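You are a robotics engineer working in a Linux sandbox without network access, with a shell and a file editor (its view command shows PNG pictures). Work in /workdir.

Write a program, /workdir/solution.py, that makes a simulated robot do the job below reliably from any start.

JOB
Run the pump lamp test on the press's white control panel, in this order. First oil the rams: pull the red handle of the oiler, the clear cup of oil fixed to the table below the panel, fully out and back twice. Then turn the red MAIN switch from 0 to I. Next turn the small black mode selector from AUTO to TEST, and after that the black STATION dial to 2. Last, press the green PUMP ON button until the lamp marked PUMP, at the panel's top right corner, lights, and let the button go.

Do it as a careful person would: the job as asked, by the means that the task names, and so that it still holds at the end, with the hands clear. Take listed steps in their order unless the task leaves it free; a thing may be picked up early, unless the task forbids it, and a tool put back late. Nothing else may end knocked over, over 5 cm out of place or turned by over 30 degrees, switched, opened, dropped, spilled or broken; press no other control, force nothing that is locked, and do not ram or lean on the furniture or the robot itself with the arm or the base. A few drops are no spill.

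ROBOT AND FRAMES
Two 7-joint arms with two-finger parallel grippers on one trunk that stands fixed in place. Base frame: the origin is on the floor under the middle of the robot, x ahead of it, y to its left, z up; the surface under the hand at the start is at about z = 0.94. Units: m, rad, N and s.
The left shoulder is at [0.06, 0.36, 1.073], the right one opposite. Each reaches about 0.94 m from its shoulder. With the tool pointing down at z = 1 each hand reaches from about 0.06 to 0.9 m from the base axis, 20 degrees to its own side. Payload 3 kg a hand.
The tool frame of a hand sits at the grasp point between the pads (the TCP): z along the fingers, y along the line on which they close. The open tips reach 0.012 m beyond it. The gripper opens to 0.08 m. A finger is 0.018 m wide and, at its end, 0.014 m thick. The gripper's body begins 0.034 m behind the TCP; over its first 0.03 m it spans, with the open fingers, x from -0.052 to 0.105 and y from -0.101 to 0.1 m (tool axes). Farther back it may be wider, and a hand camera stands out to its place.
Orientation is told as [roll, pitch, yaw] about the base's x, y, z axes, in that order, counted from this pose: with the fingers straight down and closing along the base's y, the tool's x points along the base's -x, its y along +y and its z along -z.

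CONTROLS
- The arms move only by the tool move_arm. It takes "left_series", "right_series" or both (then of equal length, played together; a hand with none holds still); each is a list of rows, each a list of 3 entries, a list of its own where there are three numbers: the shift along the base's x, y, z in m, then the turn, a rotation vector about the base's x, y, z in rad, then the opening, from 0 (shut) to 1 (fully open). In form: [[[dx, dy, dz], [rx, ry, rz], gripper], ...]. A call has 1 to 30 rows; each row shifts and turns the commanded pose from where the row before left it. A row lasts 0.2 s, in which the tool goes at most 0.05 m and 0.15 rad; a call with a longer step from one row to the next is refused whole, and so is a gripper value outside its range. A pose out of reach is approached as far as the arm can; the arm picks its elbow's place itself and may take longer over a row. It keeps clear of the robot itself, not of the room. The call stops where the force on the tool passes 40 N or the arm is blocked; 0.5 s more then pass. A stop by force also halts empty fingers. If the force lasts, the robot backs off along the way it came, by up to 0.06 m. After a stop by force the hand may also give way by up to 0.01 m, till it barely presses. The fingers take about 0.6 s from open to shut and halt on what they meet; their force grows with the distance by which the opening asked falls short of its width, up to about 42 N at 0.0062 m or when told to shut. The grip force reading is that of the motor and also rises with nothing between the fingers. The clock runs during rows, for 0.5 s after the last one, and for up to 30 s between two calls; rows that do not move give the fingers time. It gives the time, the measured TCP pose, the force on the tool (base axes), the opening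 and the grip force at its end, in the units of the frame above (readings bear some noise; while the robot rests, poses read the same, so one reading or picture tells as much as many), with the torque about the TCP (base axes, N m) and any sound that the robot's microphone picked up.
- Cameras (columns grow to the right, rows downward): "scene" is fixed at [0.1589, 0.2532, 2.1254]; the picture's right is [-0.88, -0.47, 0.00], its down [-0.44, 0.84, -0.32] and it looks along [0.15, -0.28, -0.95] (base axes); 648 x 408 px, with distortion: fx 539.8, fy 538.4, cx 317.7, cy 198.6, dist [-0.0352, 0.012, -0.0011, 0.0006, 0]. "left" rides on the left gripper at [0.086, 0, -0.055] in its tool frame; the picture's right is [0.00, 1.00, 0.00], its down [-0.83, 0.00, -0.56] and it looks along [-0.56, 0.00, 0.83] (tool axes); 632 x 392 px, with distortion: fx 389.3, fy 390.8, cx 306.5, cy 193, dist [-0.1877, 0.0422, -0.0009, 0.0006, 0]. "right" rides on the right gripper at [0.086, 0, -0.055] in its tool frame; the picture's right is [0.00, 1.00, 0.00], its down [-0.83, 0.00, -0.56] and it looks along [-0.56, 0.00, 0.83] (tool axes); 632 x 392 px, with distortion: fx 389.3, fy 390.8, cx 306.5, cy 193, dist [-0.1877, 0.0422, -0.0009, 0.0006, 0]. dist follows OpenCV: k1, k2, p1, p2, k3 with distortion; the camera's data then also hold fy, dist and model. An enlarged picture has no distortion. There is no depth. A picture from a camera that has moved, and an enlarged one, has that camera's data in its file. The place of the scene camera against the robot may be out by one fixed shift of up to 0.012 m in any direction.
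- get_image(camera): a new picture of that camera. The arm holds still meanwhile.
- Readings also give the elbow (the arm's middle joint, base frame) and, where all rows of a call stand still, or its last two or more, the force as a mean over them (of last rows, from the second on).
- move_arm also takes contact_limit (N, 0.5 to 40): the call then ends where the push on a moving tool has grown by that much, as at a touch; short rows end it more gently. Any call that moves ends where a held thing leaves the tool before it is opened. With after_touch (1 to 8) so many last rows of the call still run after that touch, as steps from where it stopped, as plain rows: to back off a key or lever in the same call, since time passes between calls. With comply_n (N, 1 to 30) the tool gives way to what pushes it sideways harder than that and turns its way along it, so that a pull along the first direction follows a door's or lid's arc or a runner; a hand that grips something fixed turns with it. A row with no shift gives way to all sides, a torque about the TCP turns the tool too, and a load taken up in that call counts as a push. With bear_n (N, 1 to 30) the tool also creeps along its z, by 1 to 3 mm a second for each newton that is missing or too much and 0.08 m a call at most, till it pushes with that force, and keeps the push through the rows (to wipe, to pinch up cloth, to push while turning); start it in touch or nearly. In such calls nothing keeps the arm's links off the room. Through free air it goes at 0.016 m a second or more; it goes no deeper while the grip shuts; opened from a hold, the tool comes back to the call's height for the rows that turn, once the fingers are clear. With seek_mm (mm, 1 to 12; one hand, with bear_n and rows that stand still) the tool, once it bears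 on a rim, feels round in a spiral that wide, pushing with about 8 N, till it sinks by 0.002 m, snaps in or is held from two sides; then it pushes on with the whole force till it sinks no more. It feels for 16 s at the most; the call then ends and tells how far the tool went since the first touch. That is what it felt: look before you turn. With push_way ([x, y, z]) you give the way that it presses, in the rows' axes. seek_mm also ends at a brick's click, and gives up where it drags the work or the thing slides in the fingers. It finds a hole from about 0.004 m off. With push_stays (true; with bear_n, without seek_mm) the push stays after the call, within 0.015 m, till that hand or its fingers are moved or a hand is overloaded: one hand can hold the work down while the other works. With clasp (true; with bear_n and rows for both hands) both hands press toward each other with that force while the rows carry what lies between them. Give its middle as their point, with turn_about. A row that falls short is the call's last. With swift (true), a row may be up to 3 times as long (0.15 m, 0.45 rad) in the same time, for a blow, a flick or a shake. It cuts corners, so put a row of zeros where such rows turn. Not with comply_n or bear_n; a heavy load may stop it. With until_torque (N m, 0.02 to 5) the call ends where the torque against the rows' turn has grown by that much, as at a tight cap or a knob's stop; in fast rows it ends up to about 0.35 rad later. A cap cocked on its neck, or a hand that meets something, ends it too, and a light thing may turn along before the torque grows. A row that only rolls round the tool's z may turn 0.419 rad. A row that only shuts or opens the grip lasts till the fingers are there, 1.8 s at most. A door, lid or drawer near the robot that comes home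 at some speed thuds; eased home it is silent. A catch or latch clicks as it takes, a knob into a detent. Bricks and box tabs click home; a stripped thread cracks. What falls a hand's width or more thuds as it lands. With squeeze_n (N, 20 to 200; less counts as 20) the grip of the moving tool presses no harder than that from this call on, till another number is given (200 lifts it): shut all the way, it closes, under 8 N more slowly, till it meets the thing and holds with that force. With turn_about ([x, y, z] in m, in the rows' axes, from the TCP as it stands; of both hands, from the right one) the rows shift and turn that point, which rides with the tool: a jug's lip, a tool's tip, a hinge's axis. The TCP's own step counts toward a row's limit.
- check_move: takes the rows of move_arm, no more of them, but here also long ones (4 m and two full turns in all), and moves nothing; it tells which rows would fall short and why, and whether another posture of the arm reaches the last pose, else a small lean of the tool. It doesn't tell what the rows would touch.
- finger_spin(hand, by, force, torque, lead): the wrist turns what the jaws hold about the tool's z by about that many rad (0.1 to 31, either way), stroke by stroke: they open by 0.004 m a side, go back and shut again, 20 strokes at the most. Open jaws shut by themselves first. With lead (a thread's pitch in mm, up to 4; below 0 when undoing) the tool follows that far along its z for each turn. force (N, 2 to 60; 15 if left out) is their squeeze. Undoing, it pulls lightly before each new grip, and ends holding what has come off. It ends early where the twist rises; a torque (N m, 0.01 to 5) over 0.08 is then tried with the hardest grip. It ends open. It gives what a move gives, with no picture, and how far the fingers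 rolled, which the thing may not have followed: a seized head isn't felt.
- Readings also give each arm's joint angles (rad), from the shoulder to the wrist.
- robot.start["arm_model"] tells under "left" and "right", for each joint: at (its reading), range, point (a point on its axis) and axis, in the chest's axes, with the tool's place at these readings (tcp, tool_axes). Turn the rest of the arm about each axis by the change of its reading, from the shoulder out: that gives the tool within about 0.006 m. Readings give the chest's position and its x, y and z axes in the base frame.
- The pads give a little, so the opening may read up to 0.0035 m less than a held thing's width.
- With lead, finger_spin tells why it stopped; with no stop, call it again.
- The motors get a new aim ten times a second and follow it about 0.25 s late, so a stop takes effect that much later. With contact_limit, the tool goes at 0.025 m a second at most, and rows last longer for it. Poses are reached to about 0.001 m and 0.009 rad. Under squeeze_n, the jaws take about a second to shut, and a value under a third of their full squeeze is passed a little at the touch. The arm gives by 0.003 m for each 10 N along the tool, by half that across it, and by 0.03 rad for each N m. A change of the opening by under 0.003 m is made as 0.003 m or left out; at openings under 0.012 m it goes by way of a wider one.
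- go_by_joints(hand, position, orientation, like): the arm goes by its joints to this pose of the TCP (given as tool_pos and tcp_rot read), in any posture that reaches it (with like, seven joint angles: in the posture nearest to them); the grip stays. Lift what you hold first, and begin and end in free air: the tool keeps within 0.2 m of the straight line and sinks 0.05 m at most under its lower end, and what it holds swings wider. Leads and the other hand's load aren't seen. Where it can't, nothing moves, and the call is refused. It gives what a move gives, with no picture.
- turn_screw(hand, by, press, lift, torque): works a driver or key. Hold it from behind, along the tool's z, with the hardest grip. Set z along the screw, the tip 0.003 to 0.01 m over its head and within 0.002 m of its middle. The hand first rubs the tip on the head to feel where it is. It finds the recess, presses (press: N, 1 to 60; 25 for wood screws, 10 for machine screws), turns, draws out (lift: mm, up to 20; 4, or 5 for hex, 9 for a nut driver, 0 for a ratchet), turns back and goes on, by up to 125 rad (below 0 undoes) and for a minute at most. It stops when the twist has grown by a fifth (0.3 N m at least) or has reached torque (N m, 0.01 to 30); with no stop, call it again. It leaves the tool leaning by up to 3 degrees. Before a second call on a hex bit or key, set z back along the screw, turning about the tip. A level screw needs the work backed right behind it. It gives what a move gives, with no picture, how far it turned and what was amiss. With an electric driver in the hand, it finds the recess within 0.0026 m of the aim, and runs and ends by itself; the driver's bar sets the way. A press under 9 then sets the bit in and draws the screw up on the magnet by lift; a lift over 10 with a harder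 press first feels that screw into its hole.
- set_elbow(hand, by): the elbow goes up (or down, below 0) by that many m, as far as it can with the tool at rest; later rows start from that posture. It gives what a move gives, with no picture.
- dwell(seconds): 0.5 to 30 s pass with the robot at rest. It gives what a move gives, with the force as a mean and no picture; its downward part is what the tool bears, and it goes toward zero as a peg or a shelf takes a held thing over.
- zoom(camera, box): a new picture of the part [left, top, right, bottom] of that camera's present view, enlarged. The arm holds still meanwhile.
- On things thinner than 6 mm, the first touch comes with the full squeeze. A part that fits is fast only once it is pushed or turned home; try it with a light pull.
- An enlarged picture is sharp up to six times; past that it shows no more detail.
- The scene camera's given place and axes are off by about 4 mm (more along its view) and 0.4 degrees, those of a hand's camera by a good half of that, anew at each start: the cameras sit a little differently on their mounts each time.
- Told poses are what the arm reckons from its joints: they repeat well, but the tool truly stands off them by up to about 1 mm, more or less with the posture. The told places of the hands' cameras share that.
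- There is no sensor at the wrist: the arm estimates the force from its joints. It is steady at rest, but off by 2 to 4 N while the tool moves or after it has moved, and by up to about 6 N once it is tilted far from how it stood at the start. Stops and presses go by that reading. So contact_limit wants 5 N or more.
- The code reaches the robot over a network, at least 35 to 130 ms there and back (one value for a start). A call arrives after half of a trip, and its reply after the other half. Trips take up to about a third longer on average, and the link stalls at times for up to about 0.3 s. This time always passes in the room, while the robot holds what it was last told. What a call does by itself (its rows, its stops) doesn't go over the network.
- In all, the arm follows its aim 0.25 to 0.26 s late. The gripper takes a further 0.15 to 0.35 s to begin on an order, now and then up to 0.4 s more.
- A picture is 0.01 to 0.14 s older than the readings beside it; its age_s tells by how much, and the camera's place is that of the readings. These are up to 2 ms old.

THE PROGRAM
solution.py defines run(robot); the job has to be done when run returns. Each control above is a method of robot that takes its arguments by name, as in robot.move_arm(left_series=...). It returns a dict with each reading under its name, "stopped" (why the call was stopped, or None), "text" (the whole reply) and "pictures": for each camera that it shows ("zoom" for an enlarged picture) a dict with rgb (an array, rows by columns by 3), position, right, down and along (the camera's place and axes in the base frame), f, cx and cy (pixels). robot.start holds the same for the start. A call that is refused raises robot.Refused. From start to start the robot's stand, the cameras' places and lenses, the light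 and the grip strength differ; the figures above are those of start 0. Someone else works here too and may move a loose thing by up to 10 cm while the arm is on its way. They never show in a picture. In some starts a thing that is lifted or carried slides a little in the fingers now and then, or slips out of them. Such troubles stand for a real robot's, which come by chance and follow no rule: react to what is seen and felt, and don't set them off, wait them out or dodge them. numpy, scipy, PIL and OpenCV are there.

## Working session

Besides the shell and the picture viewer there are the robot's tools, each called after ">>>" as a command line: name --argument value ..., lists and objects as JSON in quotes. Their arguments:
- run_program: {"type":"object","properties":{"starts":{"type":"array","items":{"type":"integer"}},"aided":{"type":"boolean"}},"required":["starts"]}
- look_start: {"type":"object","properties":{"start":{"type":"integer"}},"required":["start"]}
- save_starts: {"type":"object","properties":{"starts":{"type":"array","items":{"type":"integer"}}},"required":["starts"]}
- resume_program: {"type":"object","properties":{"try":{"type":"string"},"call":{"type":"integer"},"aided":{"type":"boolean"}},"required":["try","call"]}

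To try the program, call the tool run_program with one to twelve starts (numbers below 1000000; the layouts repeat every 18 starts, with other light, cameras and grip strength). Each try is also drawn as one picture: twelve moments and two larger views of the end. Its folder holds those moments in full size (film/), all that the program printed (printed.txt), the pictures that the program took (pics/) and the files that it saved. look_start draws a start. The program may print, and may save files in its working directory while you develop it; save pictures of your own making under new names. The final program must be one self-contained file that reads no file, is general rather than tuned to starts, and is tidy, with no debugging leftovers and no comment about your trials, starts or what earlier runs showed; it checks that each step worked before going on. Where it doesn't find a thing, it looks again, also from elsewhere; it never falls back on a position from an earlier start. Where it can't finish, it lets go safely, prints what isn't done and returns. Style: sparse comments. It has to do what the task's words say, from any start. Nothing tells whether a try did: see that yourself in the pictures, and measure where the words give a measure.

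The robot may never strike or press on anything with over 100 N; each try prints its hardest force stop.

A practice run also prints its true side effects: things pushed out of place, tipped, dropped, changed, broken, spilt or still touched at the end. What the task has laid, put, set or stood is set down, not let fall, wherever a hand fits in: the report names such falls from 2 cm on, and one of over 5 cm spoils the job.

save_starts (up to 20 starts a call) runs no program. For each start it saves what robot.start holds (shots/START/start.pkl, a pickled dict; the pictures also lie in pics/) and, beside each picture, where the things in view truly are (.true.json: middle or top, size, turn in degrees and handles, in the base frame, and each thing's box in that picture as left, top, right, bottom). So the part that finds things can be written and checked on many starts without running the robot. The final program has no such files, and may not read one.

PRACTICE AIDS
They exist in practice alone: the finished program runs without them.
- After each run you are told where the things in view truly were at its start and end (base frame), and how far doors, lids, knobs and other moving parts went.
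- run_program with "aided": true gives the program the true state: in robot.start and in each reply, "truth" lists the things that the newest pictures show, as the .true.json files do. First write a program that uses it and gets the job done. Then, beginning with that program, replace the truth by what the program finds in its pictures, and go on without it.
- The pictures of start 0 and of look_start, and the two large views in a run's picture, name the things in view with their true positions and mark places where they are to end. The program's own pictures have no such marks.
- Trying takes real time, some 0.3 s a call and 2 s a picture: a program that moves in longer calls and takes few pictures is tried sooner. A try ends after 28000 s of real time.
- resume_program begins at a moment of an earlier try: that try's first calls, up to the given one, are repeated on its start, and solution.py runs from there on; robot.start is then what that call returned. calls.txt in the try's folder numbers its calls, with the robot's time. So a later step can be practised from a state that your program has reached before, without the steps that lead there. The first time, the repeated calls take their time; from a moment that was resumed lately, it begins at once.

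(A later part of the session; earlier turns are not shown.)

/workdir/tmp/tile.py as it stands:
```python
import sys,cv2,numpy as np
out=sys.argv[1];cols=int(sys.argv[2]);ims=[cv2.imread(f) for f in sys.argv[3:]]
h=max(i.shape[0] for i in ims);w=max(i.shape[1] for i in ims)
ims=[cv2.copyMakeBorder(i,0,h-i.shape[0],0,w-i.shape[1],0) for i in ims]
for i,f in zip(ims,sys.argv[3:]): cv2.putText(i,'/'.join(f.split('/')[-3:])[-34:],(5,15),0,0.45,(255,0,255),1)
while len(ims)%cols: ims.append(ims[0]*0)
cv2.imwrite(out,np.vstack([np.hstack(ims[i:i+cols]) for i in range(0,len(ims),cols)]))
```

```bash
cd /workdir; sed -e 's/ stop None//' runs/005_start5/printed.txt | cut -c1-215 | head -125 | awk 'NR<=14 || NR>=24'; python3 tmp/tile.py tmp/t.png 3 runs/005_start5/{o0,o1,main0,main1,main2,mode0,mode1,mode2,stat0,stat1,stat2,b0,b1,b1s,lamp0,lamp1,lamp2}.png
```

```text
go t 3.4 p [ 0.33   -0.1507  1.4   ] rpy [153.4  89.7  63.7] F [-1.7, 1.2, 0.2] T [-0.21, -0.13, -0.11] w 0.0799 gf 0.1 q [0.817, -0.49, -0.094, 1.686, -0.047, 1.941, -0.86]
go t 6.4 p [ 0.3299 -0.1491  1.36  ] rpy [ -0.7  80.  -10.8] F [1.1, 0.0, -0.6] T [-0.02, 0.05, 0.0] w 0.0799 gf 0.0 q [1.15, -0.649, -0.222, 1.93, -0.3, 1.768, -2.068]
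go t 8.4 p [ 0.2804 -0.0597  1.2199] rpy [ 0.1 39.7 10. ] F [-1.4, -1.0, 2.2] T [0.11, -0.03, 0.06] w 0.0799 gf 0.0 q [1.157, -0.899, 0.042, 2.672, -0.841, 1.007, -1.785]
go t 10.5 p [0.2563 0.0803 1.0634] rpy [ 0.4 33.2 -0. ] F [-0.7, -1.2, -0.2] T [0.08, -0.09, 0.12] w 0.0799 gf 0.1 q [1.014, -0.208, 0.403, 2.463, -1.115, 1.051, -1.03]
go t 11.7 p [0.2815 0.0789 1.0069] rpy [-0.4 32.9  0.1] F [-3.2, -1.0, 0.1] T [0.08, -0.17, 0.01] w 0.0799 gf 0.0 q [0.967, -0.079, 0.391, 2.475, -1.271, 1.0, -0.897]
go t 13.7 p [0.3011 0.0799 0.9936] rpy [ 0.  32.8  0.2] F [-0.4, -2.6, 1.4] T [0.18, 0.15, 0.08] w 0.0799 gf 0.2 q [0.939, -0.033, 0.372, 2.463, -1.335, 0.976, -0.86] stop stopped in row 4 (right hand): the force on
      ["stopped in row 4 (right hand): the force on the tool changed by as much as was asked; the commanded pose now lies on the row's line, as far along as the tool got"]
go t 14.9 p [0.3012 0.0799 0.9936] rpy [ 0.  32.8  0.2] F [0.1, -2.5, 1.0] T [0.22, 0.14, 0.15] w 0.0796 gf 20.3 q [0.939, -0.033, 0.372, 2.463, -1.337, 0.974, -0.859]
pull t 16.4 p [0.295  0.0795 0.994 ] rpy [-0.1 32.9  0.1] F [-1.2, -1.2, 1.8] T [0.22, 0.15, 0.0] w 0.0184 gf 0.2 q [0.946, -0.038, 0.379, 2.466, -1.321, 0.983, -0.86] stop stopped in row 1 (right hand): the held th
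      ['stopped in row 1 (right hand): the held thing left the tool; the commanded pose is now the measured one']
pull t 17.2 p [0.2908 0.0799 0.9934] rpy [-0.  32.9  0.2] F [0.4, -0.5, 1.9] T [0.13, 0.24, -0.05] w 0.0 gf 16.5 q [0.949, -0.04, 0.386, 2.47, -1.314, 0.988, -0.857]
pull t 17.9 p [0.2864 0.0802 0.9935] rpy [ 0.  32.9  0.1] F [0.4, -1.4, 0.5] T [0.22, 0.01, 0.08] w 0.0 gf 16.6 q [0.955, -0.042, 0.391, 2.471, -1.306, 0.993, -0.855]
pull t 18.7 p [0.2806 0.0798 0.9936] rpy [-0.  32.9  0.2] F [0.2, -1.9, 0.7] T [0.28, 0.07, 0.08] w 0.0 gf 16.6 q [0.962, -0.047, 0.398, 2.477, -1.297, 1.0, -0.852]
pull t 19.4 p [0.2762 0.08   0.9935] rpy [-0.  32.9  0.2] F [0.7, -2.9, 0.9] T [0.32, 0.08, 0.12] w 0.0 gf 16.2 q [0.967, -0.049, 0.405, 2.477, -1.288, 1.007, -0.85]
push t 26.4 p [0.2909 0.0798 0.9938] rpy [-0.1 32.9  0.1] F [-1.1, -1.1, 1.4] T [0.09, 0.11, 0.07] w 0.0 gf 16.6 q [0.944, -0.042, 0.389, 2.47, -1.314, 0.988, -0.859]
push t 27.1 p [0.2953 0.08   0.994 ] rpy [-0.  32.9  0.2] F [-2.7, -1.9, 2.7] T [-0.03, 0.17, 0.0] w 0.0 gf 16.6 q [0.939, -0.038, 0.386, 2.464, -1.321, 0.983, -0.86]
push t 27.9 p [0.2954 0.08   0.9941] rpy [ 0.  33.1  0.4] F [-12.0, -2.4, 1.8] T [-0.02, 0.21, -0.04] w 0.0 gf 16.2 q [0.937, -0.04, 0.384, 2.466, -1.321, 0.974, -0.864]
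   NOW oiler handle -0.0
pull2 t 32.3 p [0.2627 0.0799 0.9939] rpy [-0.  32.9  0.2] F [0.9, -0.6, 1.4] T [0.17, 0.18, -0.02] w 0.0 gf 17.0 q [0.976, -0.058, 0.429, 2.485, -1.262, 1.025, -0.845]
   NOW oiler handle -0.0
push2 t 36.8 p [0.2953 0.0801 0.9937] rpy [ 0.  33.1  0.4] F [-13.7, -4.1, 2.7] T [0.18, 0.2, 0.18] w 0.0 gf 16.5 q [0.93, -0.04, 0.391, 2.466, -1.321, 0.974, -0.864]
   NOW oiler handle -0.0
go t 38.6 p [0.2953 0.0801 0.9939] rpy [ 0.  33.1  0.3] F [-2.9, -2.9, 1.8] T [0.2, 0.06, 0.26] w 0.0797 gf 0.1 q [0.93, -0.04, 0.391, 2.466, -1.319, 0.976, -0.864]
go t 39.6 p [0.2705 0.0796 1.0176] rpy [-0.2 32.7 -0.2] F [-0.7, -1.4, 1.5] T [0.17, 0.24, 0.05] w 0.0797 gf 0.2 q [0.963, -0.108, 0.424, 2.477, -1.227, 1.023, -0.913]
go t 42.0 p [ 0.28   -0.0597  1.22  ] rpy [-0.1 30.4 10.4] F [-2.6, -0.8, 0.4] T [0.07, -0.15, 0.02] w 0.0797 gf 0.0 q [1.098, -0.934, 0.106, 2.738, -0.993, 0.929, -1.672]
go t 43.7 p [ 0.42   -0.1003  1.2603] rpy [ 0.2 -0.1 -0.4] F [-1.7, -2.4, 1.2] T [0.09, 0.18, 0.18] w 0.0797 gf 0.1 q [0.712, -0.735, 0.12, 2.669, -1.834, 0.843, -1.066]
go t 47.1 p [ 0.4775 -0.1155  1.2261] rpy [-90.    0.2   0. ] F [-2.1, -1.5, 4.3] T [0.0, 0.45, 0.14] w 0.0398 gf 0.1 q [0.485, -0.592, 0.173, 2.613, -2.051, 0.721, -2.414]
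go t 47.8 p [ 0.4872 -0.1163  1.2163] rpy [-89.8   0.1  -0. ] F [-0.6, -0.9, 1.7] T [0.02, 0.29, 0.08] w 0.0398 gf 0.1 q [0.478, -0.552, 0.169, 2.604, -2.091, 0.735, -2.37]
go t 50.3 p [ 0.5273 -0.1161  1.2159] rpy [-89.9  -0.2  -0. ] F [-7.5, -1.2, 1.6] T [0.01, 0.29, -0.09] w 0.0398 gf 0.0 q [0.452, -0.435, 0.14, 2.51, -2.18, 0.728, -2.32]
go t 51.5 p [ 0.5274 -0.1163  1.215 ] rpy [-89.9   0.1  -0. ] F [-4.8, -1.3, 0.7] T [0.09, 0.21, -0.02] w 0.0121 gf 20.7 q [0.45, -0.435, 0.138, 2.51, -2.178, 0.726, -2.32]
turn t 52.5 p [ 0.5274 -0.1163  1.2148] rpy [-80.5   0.1   0. ] F [-5.9, -3.1, 0.1] T [-0.1, 0.24, 0.0] w 0.0121 gf 21.4 q [0.468, -0.435, 0.124, 2.512, -2.178, 0.731, -2.162]
turn t 53.6 p [ 0.5274 -0.1163  1.2146] rpy [-70.    0.1   0. ] F [-7.5, -1.8, -0.6] T [0.02, 0.5, 0.04] w 0.0121 gf 20.6 q [0.489, -0.433, 0.105, 2.512, -2.18, 0.737, -1.983]
turn t 54.6 p [ 0.5271 -0.1159  1.2144] rpy [-59.8   0.1  -0. ] F [-10.4, -7.2, -4.2] T [0.06, 0.57, -0.03] w 0.0121 gf 21.0 q [0.508, -0.431, 0.089, 2.513, -2.18, 0.744, -1.81]
turn t 55.5 p [ 0.5271 -0.1157  1.2142] rpy [-50.3   0.1  -0. ] F [-11.7, -6.2, -9.4] T [0.07, 0.33, 0.14] w 0.0121 gf 20.9 q [0.525, -0.431, 0.073, 2.513, -2.182, 0.749, -1.646]
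turn t 56.5 p [ 0.5271 -0.1156  1.2141] rpy [-40.2   0.1   0. ] F [-13.4, -1.8, -13.0] T [-0.02, 0.19, 0.13] w 0.0121 gf 20.9 q [0.578, -0.429, 0.028, 2.517, -2.183, 0.766, -1.484]
turn t 57.4 p [ 0.5271 -0.1154  1.214 ] rpy [-29.9   0.2   0. ] F [-16.9, -2.9, -19.0] T [0.01, 0.08, 0.25] w 0.0121 gf 21.5 q [0.595, -0.429, 0.012, 2.517, -2.183, 0.77, -1.309]
turn t 58.4 p [ 0.5273 -0.1156  1.214 ] rpy [-20.2   0.2   0.1] F [-17.8, -4.5, -22.5] T [0.05, 0.15, 0.28] w 0.0121 gf 21.0 q [0.613, -0.429, -0.002, 2.517, -2.183, 0.775, -1.145]
turn t 59.4 p [ 0.5273 -0.1154  1.214 ] rpy [-9.7  0.2 -0. ] F [-19.2, -0.3, -27.1] T [0.11, 0.06, 0.21] w 0.0121 gf 20.2 q [0.632, -0.429, -0.019, 2.519, -2.183, 0.78, -0.967]
turn t 60.4 p [ 0.5273 -0.1152  1.214 ] rpy [-0.2  0.3 -0. ] F [-21.8, -2.7, -30.2] T [0.0, 0.15, 0.39] w 0.0121 gf 20.9 q [0.648, -0.429, -0.033, 2.519, -2.182, 0.784, -0.806]
      ['heard: click']
   NOW main switch -0.2
go t 62.1 p [ 0.5273 -0.1153  1.2141] rpy [-0.1  0.2  0.1] F [-1.7, -2.2, 2.2] T [0.03, 0.22, 0.12] w 0.04 gf 0.1 q [0.646, -0.431, -0.031, 2.519, -2.185, 0.784, -0.805]
go t 63.0 p [ 0.4864 -0.1192  1.2328] rpy [ 0.5 -1.  -0.8] F [0.5, -0.1, 0.8] T [0.14, 0.15, -0.12] w 0.04 gf 0.1 q [0.651, -0.569, 0.023, 2.604, -2.082, 0.813, -0.876]
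go t 65.9 p [0.4784 0.0674 1.2751] rpy [-39.8  -0.4   0.2] F [-0.9, -2.1, 0.8] T [0.05, 0.11, 0.22] w 0.04 gf 0.0 q [0.688, -0.19, 0.311, 2.175, -1.791, 1.026, -1.763]
go t 67.4 p [0.4879 0.0666 1.2654] rpy [-40.1   0.3  -0.3] F [-1.6, -1.9, 0.3] T [0.09, 0.08, 0.19] w 0.04 gf 0.0 q [0.681, -0.166, 0.305, 2.166, -1.798, 1.026, -1.754]
go t 69.9 p [0.5283 0.0675 1.2655] rpy [-40.2  -0.2   0.2] F [-2.8, -2.7, 2.7] T [0.03, 0.31, 0.14] w 0.04 gf 0.0 q [0.644, -0.093, 0.274, 2.091, -1.866, 0.976, -1.742]
go t 71.0 p [0.528  0.0679 1.2648] rpy [-39.8  -0.3   0.2] F [1.0, 0.5, 2.5] T [0.03, 0.29, 0.14] w 0.0259 gf 20.5 q [0.644, -0.091, 0.276, 2.091, -1.869, 0.977, -1.73]
turn t 72.1 p [0.528  0.0678 1.265 ] rpy [-30.2  -0.1   0.1] F [1.7, 4.8, -0.2] T [0.03, -0.13, -0.08] w 0.0259 gf 21.1 q [0.644, -0.091, 0.276, 2.091, -1.862, 0.979, -1.567]
turn t 73.1 p [0.528  0.0677 1.2651] rpy [-20.2   0.2  -0.1] F [2.1, 4.2, 1.5] T [0.02, 0.01, -0.05] w 0.0259 gf 21.0 q [0.644, -0.091, 0.274, 2.089, -1.854, 0.976, -1.4]
turn t 74.0 p [0.528  0.0675 1.2651] rpy [-10.    0.1   0.1] F [1.3, 7.2, 1.6] T [0.03, 0.0, -0.05] w 0.0259 gf 21.1 q [0.644, -0.093, 0.274, 2.091, -1.857, 0.974, -1.218]
turn t 75.0 p [0.528  0.0674 1.2651] rpy [0.1 0.1 0. ] F [-0.2, 5.8, 0.7] T [0.07, 0.09, 0.18] w 0.0259 gf 20.8 q [0.644, -0.093, 0.274, 2.091, -1.859, 0.972, -1.04]
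turn t 76.0 p [0.528  0.0672 1.265 ] rpy [10.1 -0.   0. ] F [1.1, 5.2, 1.7] T [0.09, 0.12, 0.34] w 0.0259 gf 20.8 q [0.644, -0.093, 0.274, 2.091, -1.861, 0.976, -0.866]
turn t 76.9 p [0.528  0.067  1.2649] rpy [20. -0.  0.] F [1.7, 5.0, 0.4] T [0.19, 0.0, 0.31] w 0.0259 gf 20.4 q [0.644, -0.093, 0.274, 2.093, -1.861, 0.976, -0.691]
turn t 77.9 p [0.528  0.0669 1.2649] rpy [30.1  0.1  0. ] F [2.0, 5.9, 0.4] T [0.21, 0.06, 0.21] w 0.0259 gf 21.3 q [0.644, -0.094, 0.274, 2.093, -1.859, 0.974, -0.517]
turn t 78.9 p [0.528  0.0668 1.2648] rpy [39.8  0.1  0.1] F [0.8, 6.6, 2.3] T [0.22, 0.26, 0.13] w 0.0259 gf 20.7 q [0.644, -0.094, 0.272, 2.093, -1.859, 0.972, -0.347]
      ['heard: click']
   NOW mode selector 39.5
go t 80.3 p [0.528  0.0668 1.2648] rpy [39.8  0.1  0.1] F [-1.9, -0.9, 2.3] T [0.2, 0.28, 0.02] w 0.04 gf 0.0 q [0.644, -0.093, 0.274, 2.091, -1.859, 0.974, -0.347]
go t 81.3 p [0.4783 0.0636 1.266 ] rpy [40.3 -0.1 -0.2] F [-0.8, -1.9, 0.8] T [0.06, 0.07, 0.1] w 0.04 gf 0.1 q [0.679, -0.19, 0.318, 2.192, -1.792, 1.033, -0.347]
go t 82.7 p [ 0.4777 -0.0232  1.226 ] rpy [60.1  0.1  0.1] F [-1.8, 0.6, 1.7] T [0.07, 0.16, -0.06] w 0.04 gf 0.0 q [0.637, -0.374, 0.229, 2.449, -1.916, 0.918, 0.14]
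go t 83.5 p [ 0.488  -0.0242  1.2167] rpy [59.9  0.1  0.1] F [-1.8, -0.1, 1.4] T [0.14, 0.09, 0.05] w 0.04 gf 0.1 q [0.627, -0.34, 0.223, 2.438, -1.946, 0.92, 0.166]
go t 86.0 p [ 0.528  -0.0244  1.2146] rpy [59.9  0.2 -0.5] F [-0.9, -1.7, 1.5] T [0.07, 0.23, 0.17] w 0.04 gf 0.0 q [0.592, -0.248, 0.194, 2.354, -2.009, 0.897, 0.188]
go t 87.1 p [ 0.5278 -0.0243  1.2153] rpy [59.9  0.2 -0.5] F [-1.9, -1.3, 2.0] T [0.09, 0.12, 0.17] w 0.038 gf 20.4 q [0.592, -0.25, 0.194, 2.354, -2.009, 0.897, 0.187]
turn t 88.2 p [ 0.5277 -0.0243  1.2154] rpy [50.1  0.1 -0.2] F [-1.1, -1.9, 1.5] T [0.09, 0.33, -0.03] w 0.038 gf 20.9 q [0.579, -0.251, 0.202, 2.354, -2.016, 0.888, 0.023]
turn t 89.2 p [ 0.5277 -0.0243  1.2155] rpy [39.9  0.1  0.1] F [0.2, -1.4, -0.4] T [0.05, 0.25, -0.08] w 0.038 gf 20.9 q [0.567, -0.253, 0.211, 2.354, -2.018, 0.88, -0.154]
turn t 90.2 p [ 0.5277 -0.0242  1.2155] rpy [30. -0.  0.] F [-6.3, -5.0, -1.8] T [0.1, 0.06, 0.11] w 0.038 gf 21.0 q [0.557, -0.251, 0.223, 2.354, -2.018, 0.883, -0.325]
turn t 91.2 p [ 0.5277 -0.0241  1.2155] rpy [19.8  0.1  0.1] F [-5.2, -5.1, -1.6] T [0.12, 0.43, 0.09] w 0.038 gf 21.3 q [0.545, -0.253, 0.234, 2.354, -2.016, 0.878, -0.503]
      ['heard: click']
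turn t 92.1 p [ 0.5277 -0.024   1.2155] rpy [10.  -0.1  0.1] F [-6.4, -3.9, -3.0] T [0.11, 0.3, -0.33] w 0.038 gf 21.0 q [0.532, -0.253, 0.244, 2.354, -2.018, 0.878, -0.668]
turn t 93.1 p [ 0.5277 -0.0239  1.2156] rpy [0.1 0.2 0.1] F [-7.8, -4.2, -2.6] T [0.08, 0.28, -0.02] w 0.038 gf 21.2 q [0.522, -0.255, 0.253, 2.351, -2.011, 0.869, -0.846]
turn t 94.1 p [ 0.5277 -0.0238  1.2156] rpy [-10.1  -0.1   0.1] F [-7.4, -4.2, -5.7] T [0.1, 0.27, 0.0] w 0.038 gf 20.6 q [0.51, -0.255, 0.265, 2.353, -2.016, 0.873, -1.018]
turn t 95.0 p [ 0.5277 -0.0237  1.2157] rpy [-20.    0.    0.1] F [-8.8, -5.1, -4.3] T [0.06, 0.3, 0.05] w 0.038 gf 21.1 q [0.499, -0.255, 0.276, 2.351, -2.014, 0.869, -1.19]
      ['heard: click']
   NOW station selector -19.8
go t 97.0 p [ 0.5277 -0.0236  1.2161] rpy [-20.   -0.    0.1] F [-1.4, -2.0, 1.6] T [0.08, 0.22, 0.13] w 0.04 gf 0.0 q [0.499, -0.257, 0.276, 2.351, -2.012, 0.867, -1.192]
go t 98.0 p [ 0.4807 -0.0241  1.2186] rpy [-20.   -0.    0.2] F [-0.5, 0.3, 1.5] T [0.1, 0.14, -0.12] w 0.04 gf 0.1 q [0.534, -0.368, 0.318, 2.449, -1.923, 0.894, -1.223]
go t 100.2 p [ 0.4003 -0.1193  1.4202] rpy [  0.1 -20.1  -0. ] F [-0.6, 0.9, 0.8] T [0.12, 0.18, -0.25] w 0.04 gf 0.0 q [0.564, -0.866, 0.183, 2.512, -2.037, 0.789, -1.059]
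go t 102.5 p [0.4879 0.067  1.3454] rpy [ 0.3 -0.2 -0.1] F [-1.5, -2.2, 0.2] T [0.08, -0.05, 0.18] w 0.0 gf 16.1 q [0.56, -0.222, 0.387, 2.049, -1.689, 0.948, -1.227]
go t 103.5 p [0.5177 0.0665 1.3453] rpy [-0.2 -0.   0. ] F [-2.1, -2.3, 1.9] T [0.11, 0.15, 0.0] w 0.0 gf 16.7 q [0.536, -0.164, 0.367, 1.995, -1.726, 0.911, -1.232]
press t 104.3 p [0.5191 0.0661 1.345 ] rpy [-0.2 -0.  -0. ] F [-0.9, -1.4, 1.7] T [0.08, 0.12, -0.06] w 0.0 gf 16.2 q [0.534, -0.164, 0.367, 1.993, -1.728, 0.909, -1.23]
press t 105.1 p [0.5206 0.0666 1.345 ] rpy [-0.2 -0.   0. ] F [0.0, -1.9, 2.2] T [0.04, 0.14, -0.03] w 0.0 gf 16.7 q [0.534, -0.159, 0.367, 1.99, -1.73, 0.909, -1.23]
press t 105.8 p [0.5212 0.0664 1.345 ] rpy [-0.2 -0.   0. ] F [-0.5, -2.6, 2.1] T [0.05, 0.15, 0.06] w 0.0 gf 16.3 q [0.532, -0.159, 0.365, 1.988, -1.73, 0.908, -1.23]
press t 106.6 p [0.5223 0.066  1.3452] rpy [-0.2 -0.   0. ] F [-1.4, -1.9, 2.7] T [0.02, 0.21, 0.0] w 0.0 gf 16.7 q [0.532, -0.157, 0.365, 1.988, -1.731, 0.906, -1.23]
press t 107.4 p [0.5232 0.0656 1.3451] rpy [-0.2 -0.   0. ] F [-2.9, -3.3, 2.1] T [0.03, 0.18, 0.13] w 0.0 gf 16.2 q [0.531, -0.155, 0.363, 1.986, -1.733, 0.904, -1.23]
press t 108.2 p [0.5245 0.0664 1.345 ] rpy [-0.2 -0.  -0. ] F [-2.3, -1.9, 2.1] T [0.05, 0.2, -0.02] w 0.0 gf 16.6 q [0.531, -0.152, 0.363, 1.981, -1.735, 0.904, -1.23]
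press t 108.9 p [0.5252 0.0661 1.3451] rpy [-0.2 -0.  -0. ] F [-2.9, -1.4, 2.2] T [0.05, 0.18, -0.08] w 0.0 gf 17.0 q [0.529, -0.15, 0.363, 1.981, -1.735, 0.902, -1.23]
press t 109.7 p [0.5263 0.0667 1.3451] rpy [-0.2 -0.  -0. ] F [-3.3, -2.0, 1.3] T [0.02, 0.11, -0.08] w 0.0 gf 17.4 q [0.529, -0.148, 0.363, 1.977, -1.737, 0.904, -1.23]
press t 110.6 p [0.5266 0.0667 1.3451] rpy [-0.2 -0.   0.1] F [-3.5, -0.7, 1.5] T [0.02, 0.12, -0.09] w 0.0 gf 16.8 q [0.529, -0.148, 0.361, 1.977, -1.737, 0.902, -1.23]
press t 111.4 p [0.5271 0.0665 1.345 ] rpy [-0.2 -0.   0.1] F [-3.8, -0.4, 1.4] T [0.03, 0.11, -0.07] w 0.0 gf 17.1 q [0.529, -0.147, 0.361, 1.976, -1.737, 0.901, -1.23]
press t 112.1 p [0.5282 0.0666 1.3452] rpy [-0.2 -0.   0.1] F [-4.5, 0.4, 1.5] T [0.02, 0.11, -0.04] w 0.0 gf 16.8 q [0.527, -0.145, 0.36, 1.974, -1.738, 0.899, -1.23]
press t 112.9 p [0.5289 0.0665 1.345 ] rpy [-0.2 -0.   0.1] F [-4.3, -0.2, 1.7] T [0.03, 0.13, 0.02] w 0.0 gf 16.8 q [0.527, -0.143, 0.36, 1.972, -1.74, 0.899, -1.229]
      ['heard: click']
press t 113.7 p [0.5294 0.0666 1.3451] rpy [-0.2 -0.   0. ] F [-4.5, 0.1, 1.6] T [0.02, 0.16, -0.01] w 0.0 gf 16.2 q [0.527, -0.141, 0.36, 1.972, -1.74, 0.897, -1.229]
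press t 114.4 p [0.5304 0.0664 1.3452] rpy [-0.2 -0.  -0. ] F [-8.1, -2.7, 0.0] T [-0.01, 0.09, 0.0] w 0.0 gf 16.5 q [0.525, -0.14, 0.36, 1.969, -1.74, 0.897, -1.23]
press t 115.2 p [0.5304 0.0664 1.3452] rpy [-0.2 -0.  -0. ] F [-8.0, -2.7, 0.3] T [-0.02, 0.1, -0.01] w 0.0 gf 16.5 q [0.525, -0.14, 0.36, 1.969, -1.74, 0.899, -1.23]
press t 116.0 p [0.5305 0.0664 1.3452] rpy [-0.2 -0.   0.1] F [-11.4, -3.6, -0.3] T [-0.01, 0.1, 0.0] w 0.0 gf 16.0 q [0.525, -0.138, 0.36, 1.969, -1.742, 0.897, -1.23]
   NOW pump on button 0.005
go t 117.2 p [0.4926 0.0668 1.3444] rpy [-0.2 -0.1  0. ] F [0.9, -1.2, 1.4] T [0.1, 0.22, 0.02] w 0.0 gf 16.7 q [0.55, -0.215, 0.389, 2.044, -1.696, 0.937, -1.234]
go t 119.3 p [ 0.3989 -0.1191  1.4193] rpy [  0.3 -19.9   0.1] F [0.1, -0.6, 3.3] T [0.02, 0.33, 0.0] w 0.0 gf 16.5 q [0.567, -0.867, 0.182, 2.513, -2.03, 0.789, -1.061]
dwell t 130.0 p [ 0.399  -0.1196  1.4196] rpy [  0.4 -19.8  -0.2] F [0.0, -0.5, 3.0] T [0.01, 0.3, 0.01] w 0.0 gf 15.9 q [0.565, -0.867, 0.183, 2.513, -2.025, 0.791, -1.065]
```

View /workdir/tmp/t.png

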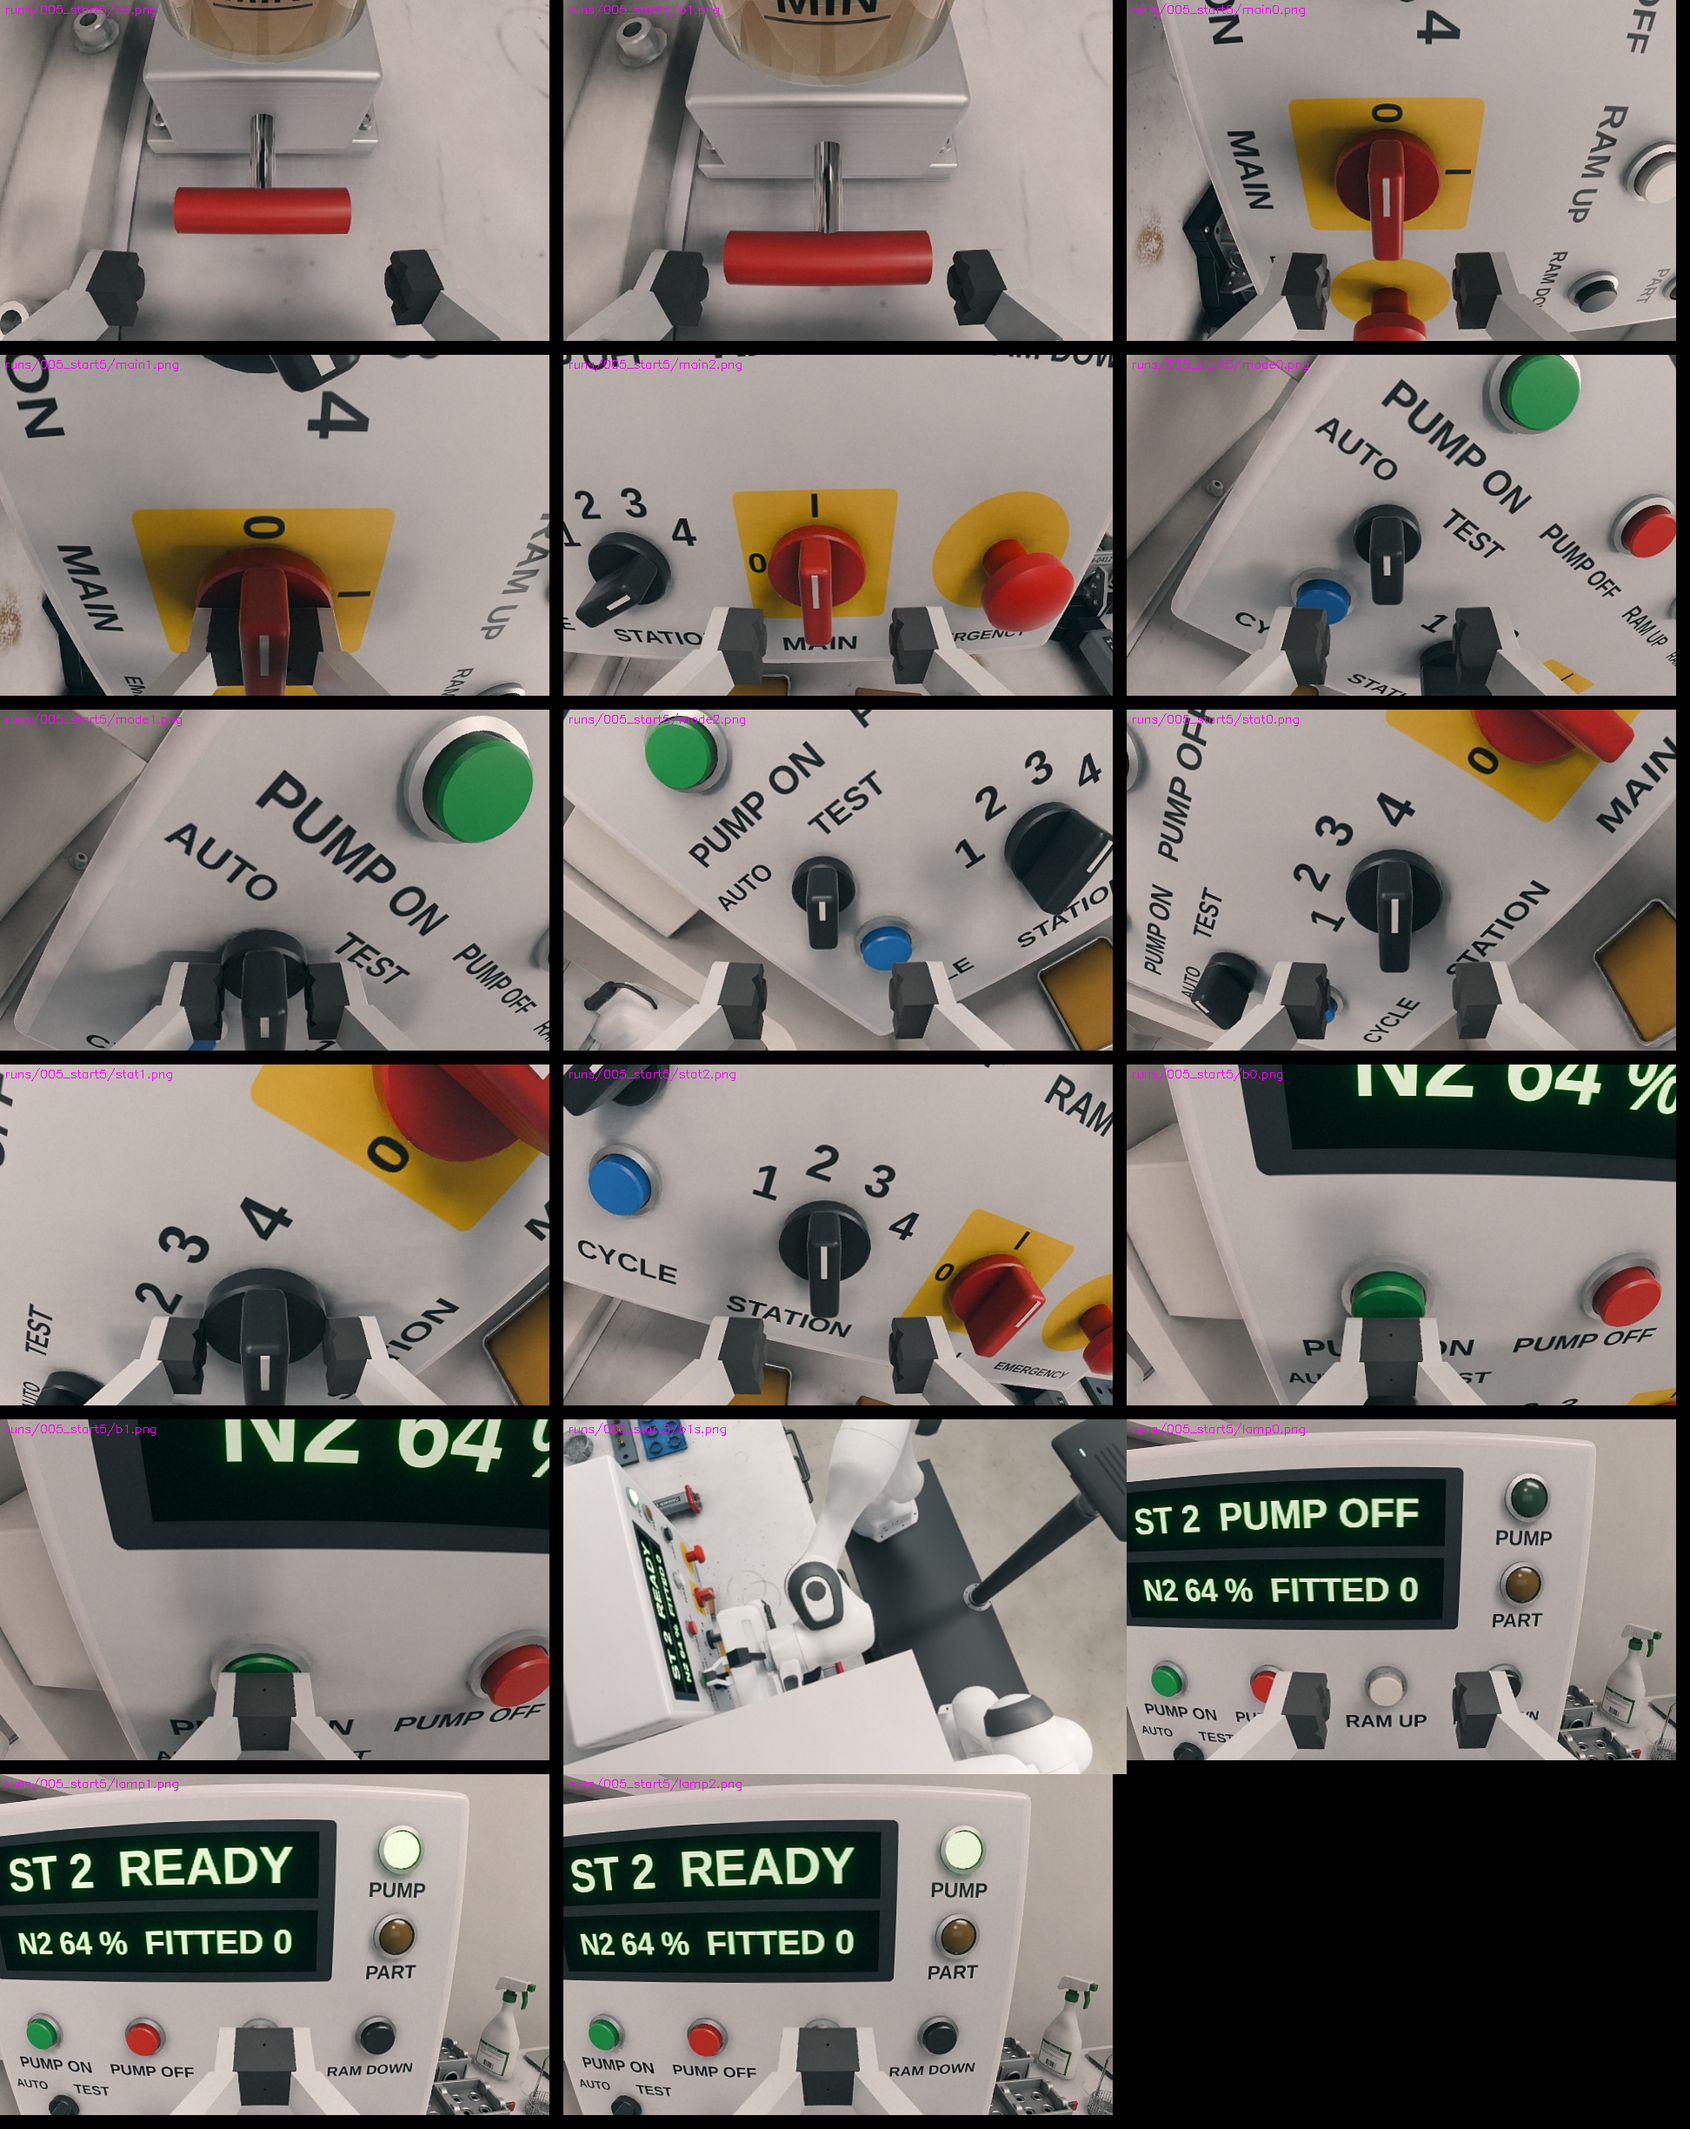

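```bash
cd /workdir; cat > tmp/geo.py <<'E'
import pickle,numpy as np,cv2
np.set_printoptions(precision=4,suppress=True,linewidth=200)
def load(f): return pickle.load(open(f,'rb'))['pic']
def K(p): return np.array([[p['f'],0,p['cx']],[0,p.get('fy',p['f']),p['cy']],[0,0,1]])
def axes(p): return np.array([p['right'],p['down'],p['along']])
def ray(p,uv):
    n=cv2.undistortPointsIter(np.array(uv,float).reshape(-1,1,2),K(p),np.array(p.get('dist',np.zeros(5))),None,None,(3,40,1e-9)).reshape(-1,2)
    return np.c_[n,np.ones(len(n))]@axes(p)
def proj(p,P):
    c=(np.array(P,float).reshape(-1,3)-p['position'])@axes(p).T
    return cv2.projectPoints(c,np.zeros(3),np.zeros(3),K(p),np.array(p.get('dist',np.zeros(5))))[0].reshape(-1,2)
def hit(p,uv,ax,val):
    d=ray(p,uv); o=np.array(p['position']); return o+d*((val-o[ax])/d[:,ax])[:,None]
def ortho(p,ax,val,a,b,res):
    # a,b: (start,end) for image right, image down
    A=np.arange(a[0],a[1],res*np.sign(a[1]-a[0]));B=np.arange(b[0],b[1],res*np.sign(b[1]-b[0]))
    AA,BB=np.meshgrid(A,B)
    P=np.stack([np.full_like(AA,val),AA,BB],-1) if ax==0 else np.stack([BB,AA,np.full_like(AA,val)],-1)
    uv=proj(p,P).reshape(*AA.shape,2).astype(np.float32)
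    return cv2.remap(p['rgb'],uv[...,0],uv[...,1],cv2.INTER_LINEAR)[...,::-1].copy()
def grid(im,a,b,res,step=0.01):
    for k,(r,hor) in enumerate([(a,0),(b,1)]):
        for v in np.arange(np.ceil(min(r)/step)*step,max(r),step):
            i=int(round(abs(v-r[0])/res))
            o=im.copy()
            cv2.line(o,*(((0,i),(im.shape[1],i)) if hor else ((i,0),(i,im.shape[0]))),(255,255,0),1)
            im=cv2.addWeighted(im,.7,o,.3,0)
            if round(v/step)%2==0: cv2.putText(im,'%.2f'%v,(0,i) if hor else (i-12,10),0,0.35,(255,0,255),1)
    return im
E
cd tmp; python3 - <<'E'
from geo import *
p=load('../runs/004_start0/v6.pkl'); a=(0.26,-0.04);b=(0.46,0.22)
i1=grid(ortho(p,2,0.94,a,b,.0005),a,b,.0005); i2=grid(ortho(p,2,0.985,a,b,.0005),a,b,.0005)
p=load('../runs/005_start5/o0.pkl')
i3=grid(ortho(p,2,0.985,a,b,.0005),a,b,.0005)
a=(0.14,-0.28);b=(1.56,1.16)
i4=grid(ortho(load('../runs/004_start0/v1.pkl'),0,0.55,a,b,.0005),a,b,.0005)
i5=grid(ortho(load('../runs/004_start0/v3.pkl'),0,0.55,a,b,.0005),a,b,.0005)
top=np.hstack([i1,i2,i3]);bot=np.hstack([i4,i5])
bot=cv2.copyMakeBorder(bot,0,0,0,top.shape[1]-bot.shape[1],0)
cv2.imwrite('t.png',np.vstack([top,bot]))
E
```

```text
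(no output)
```

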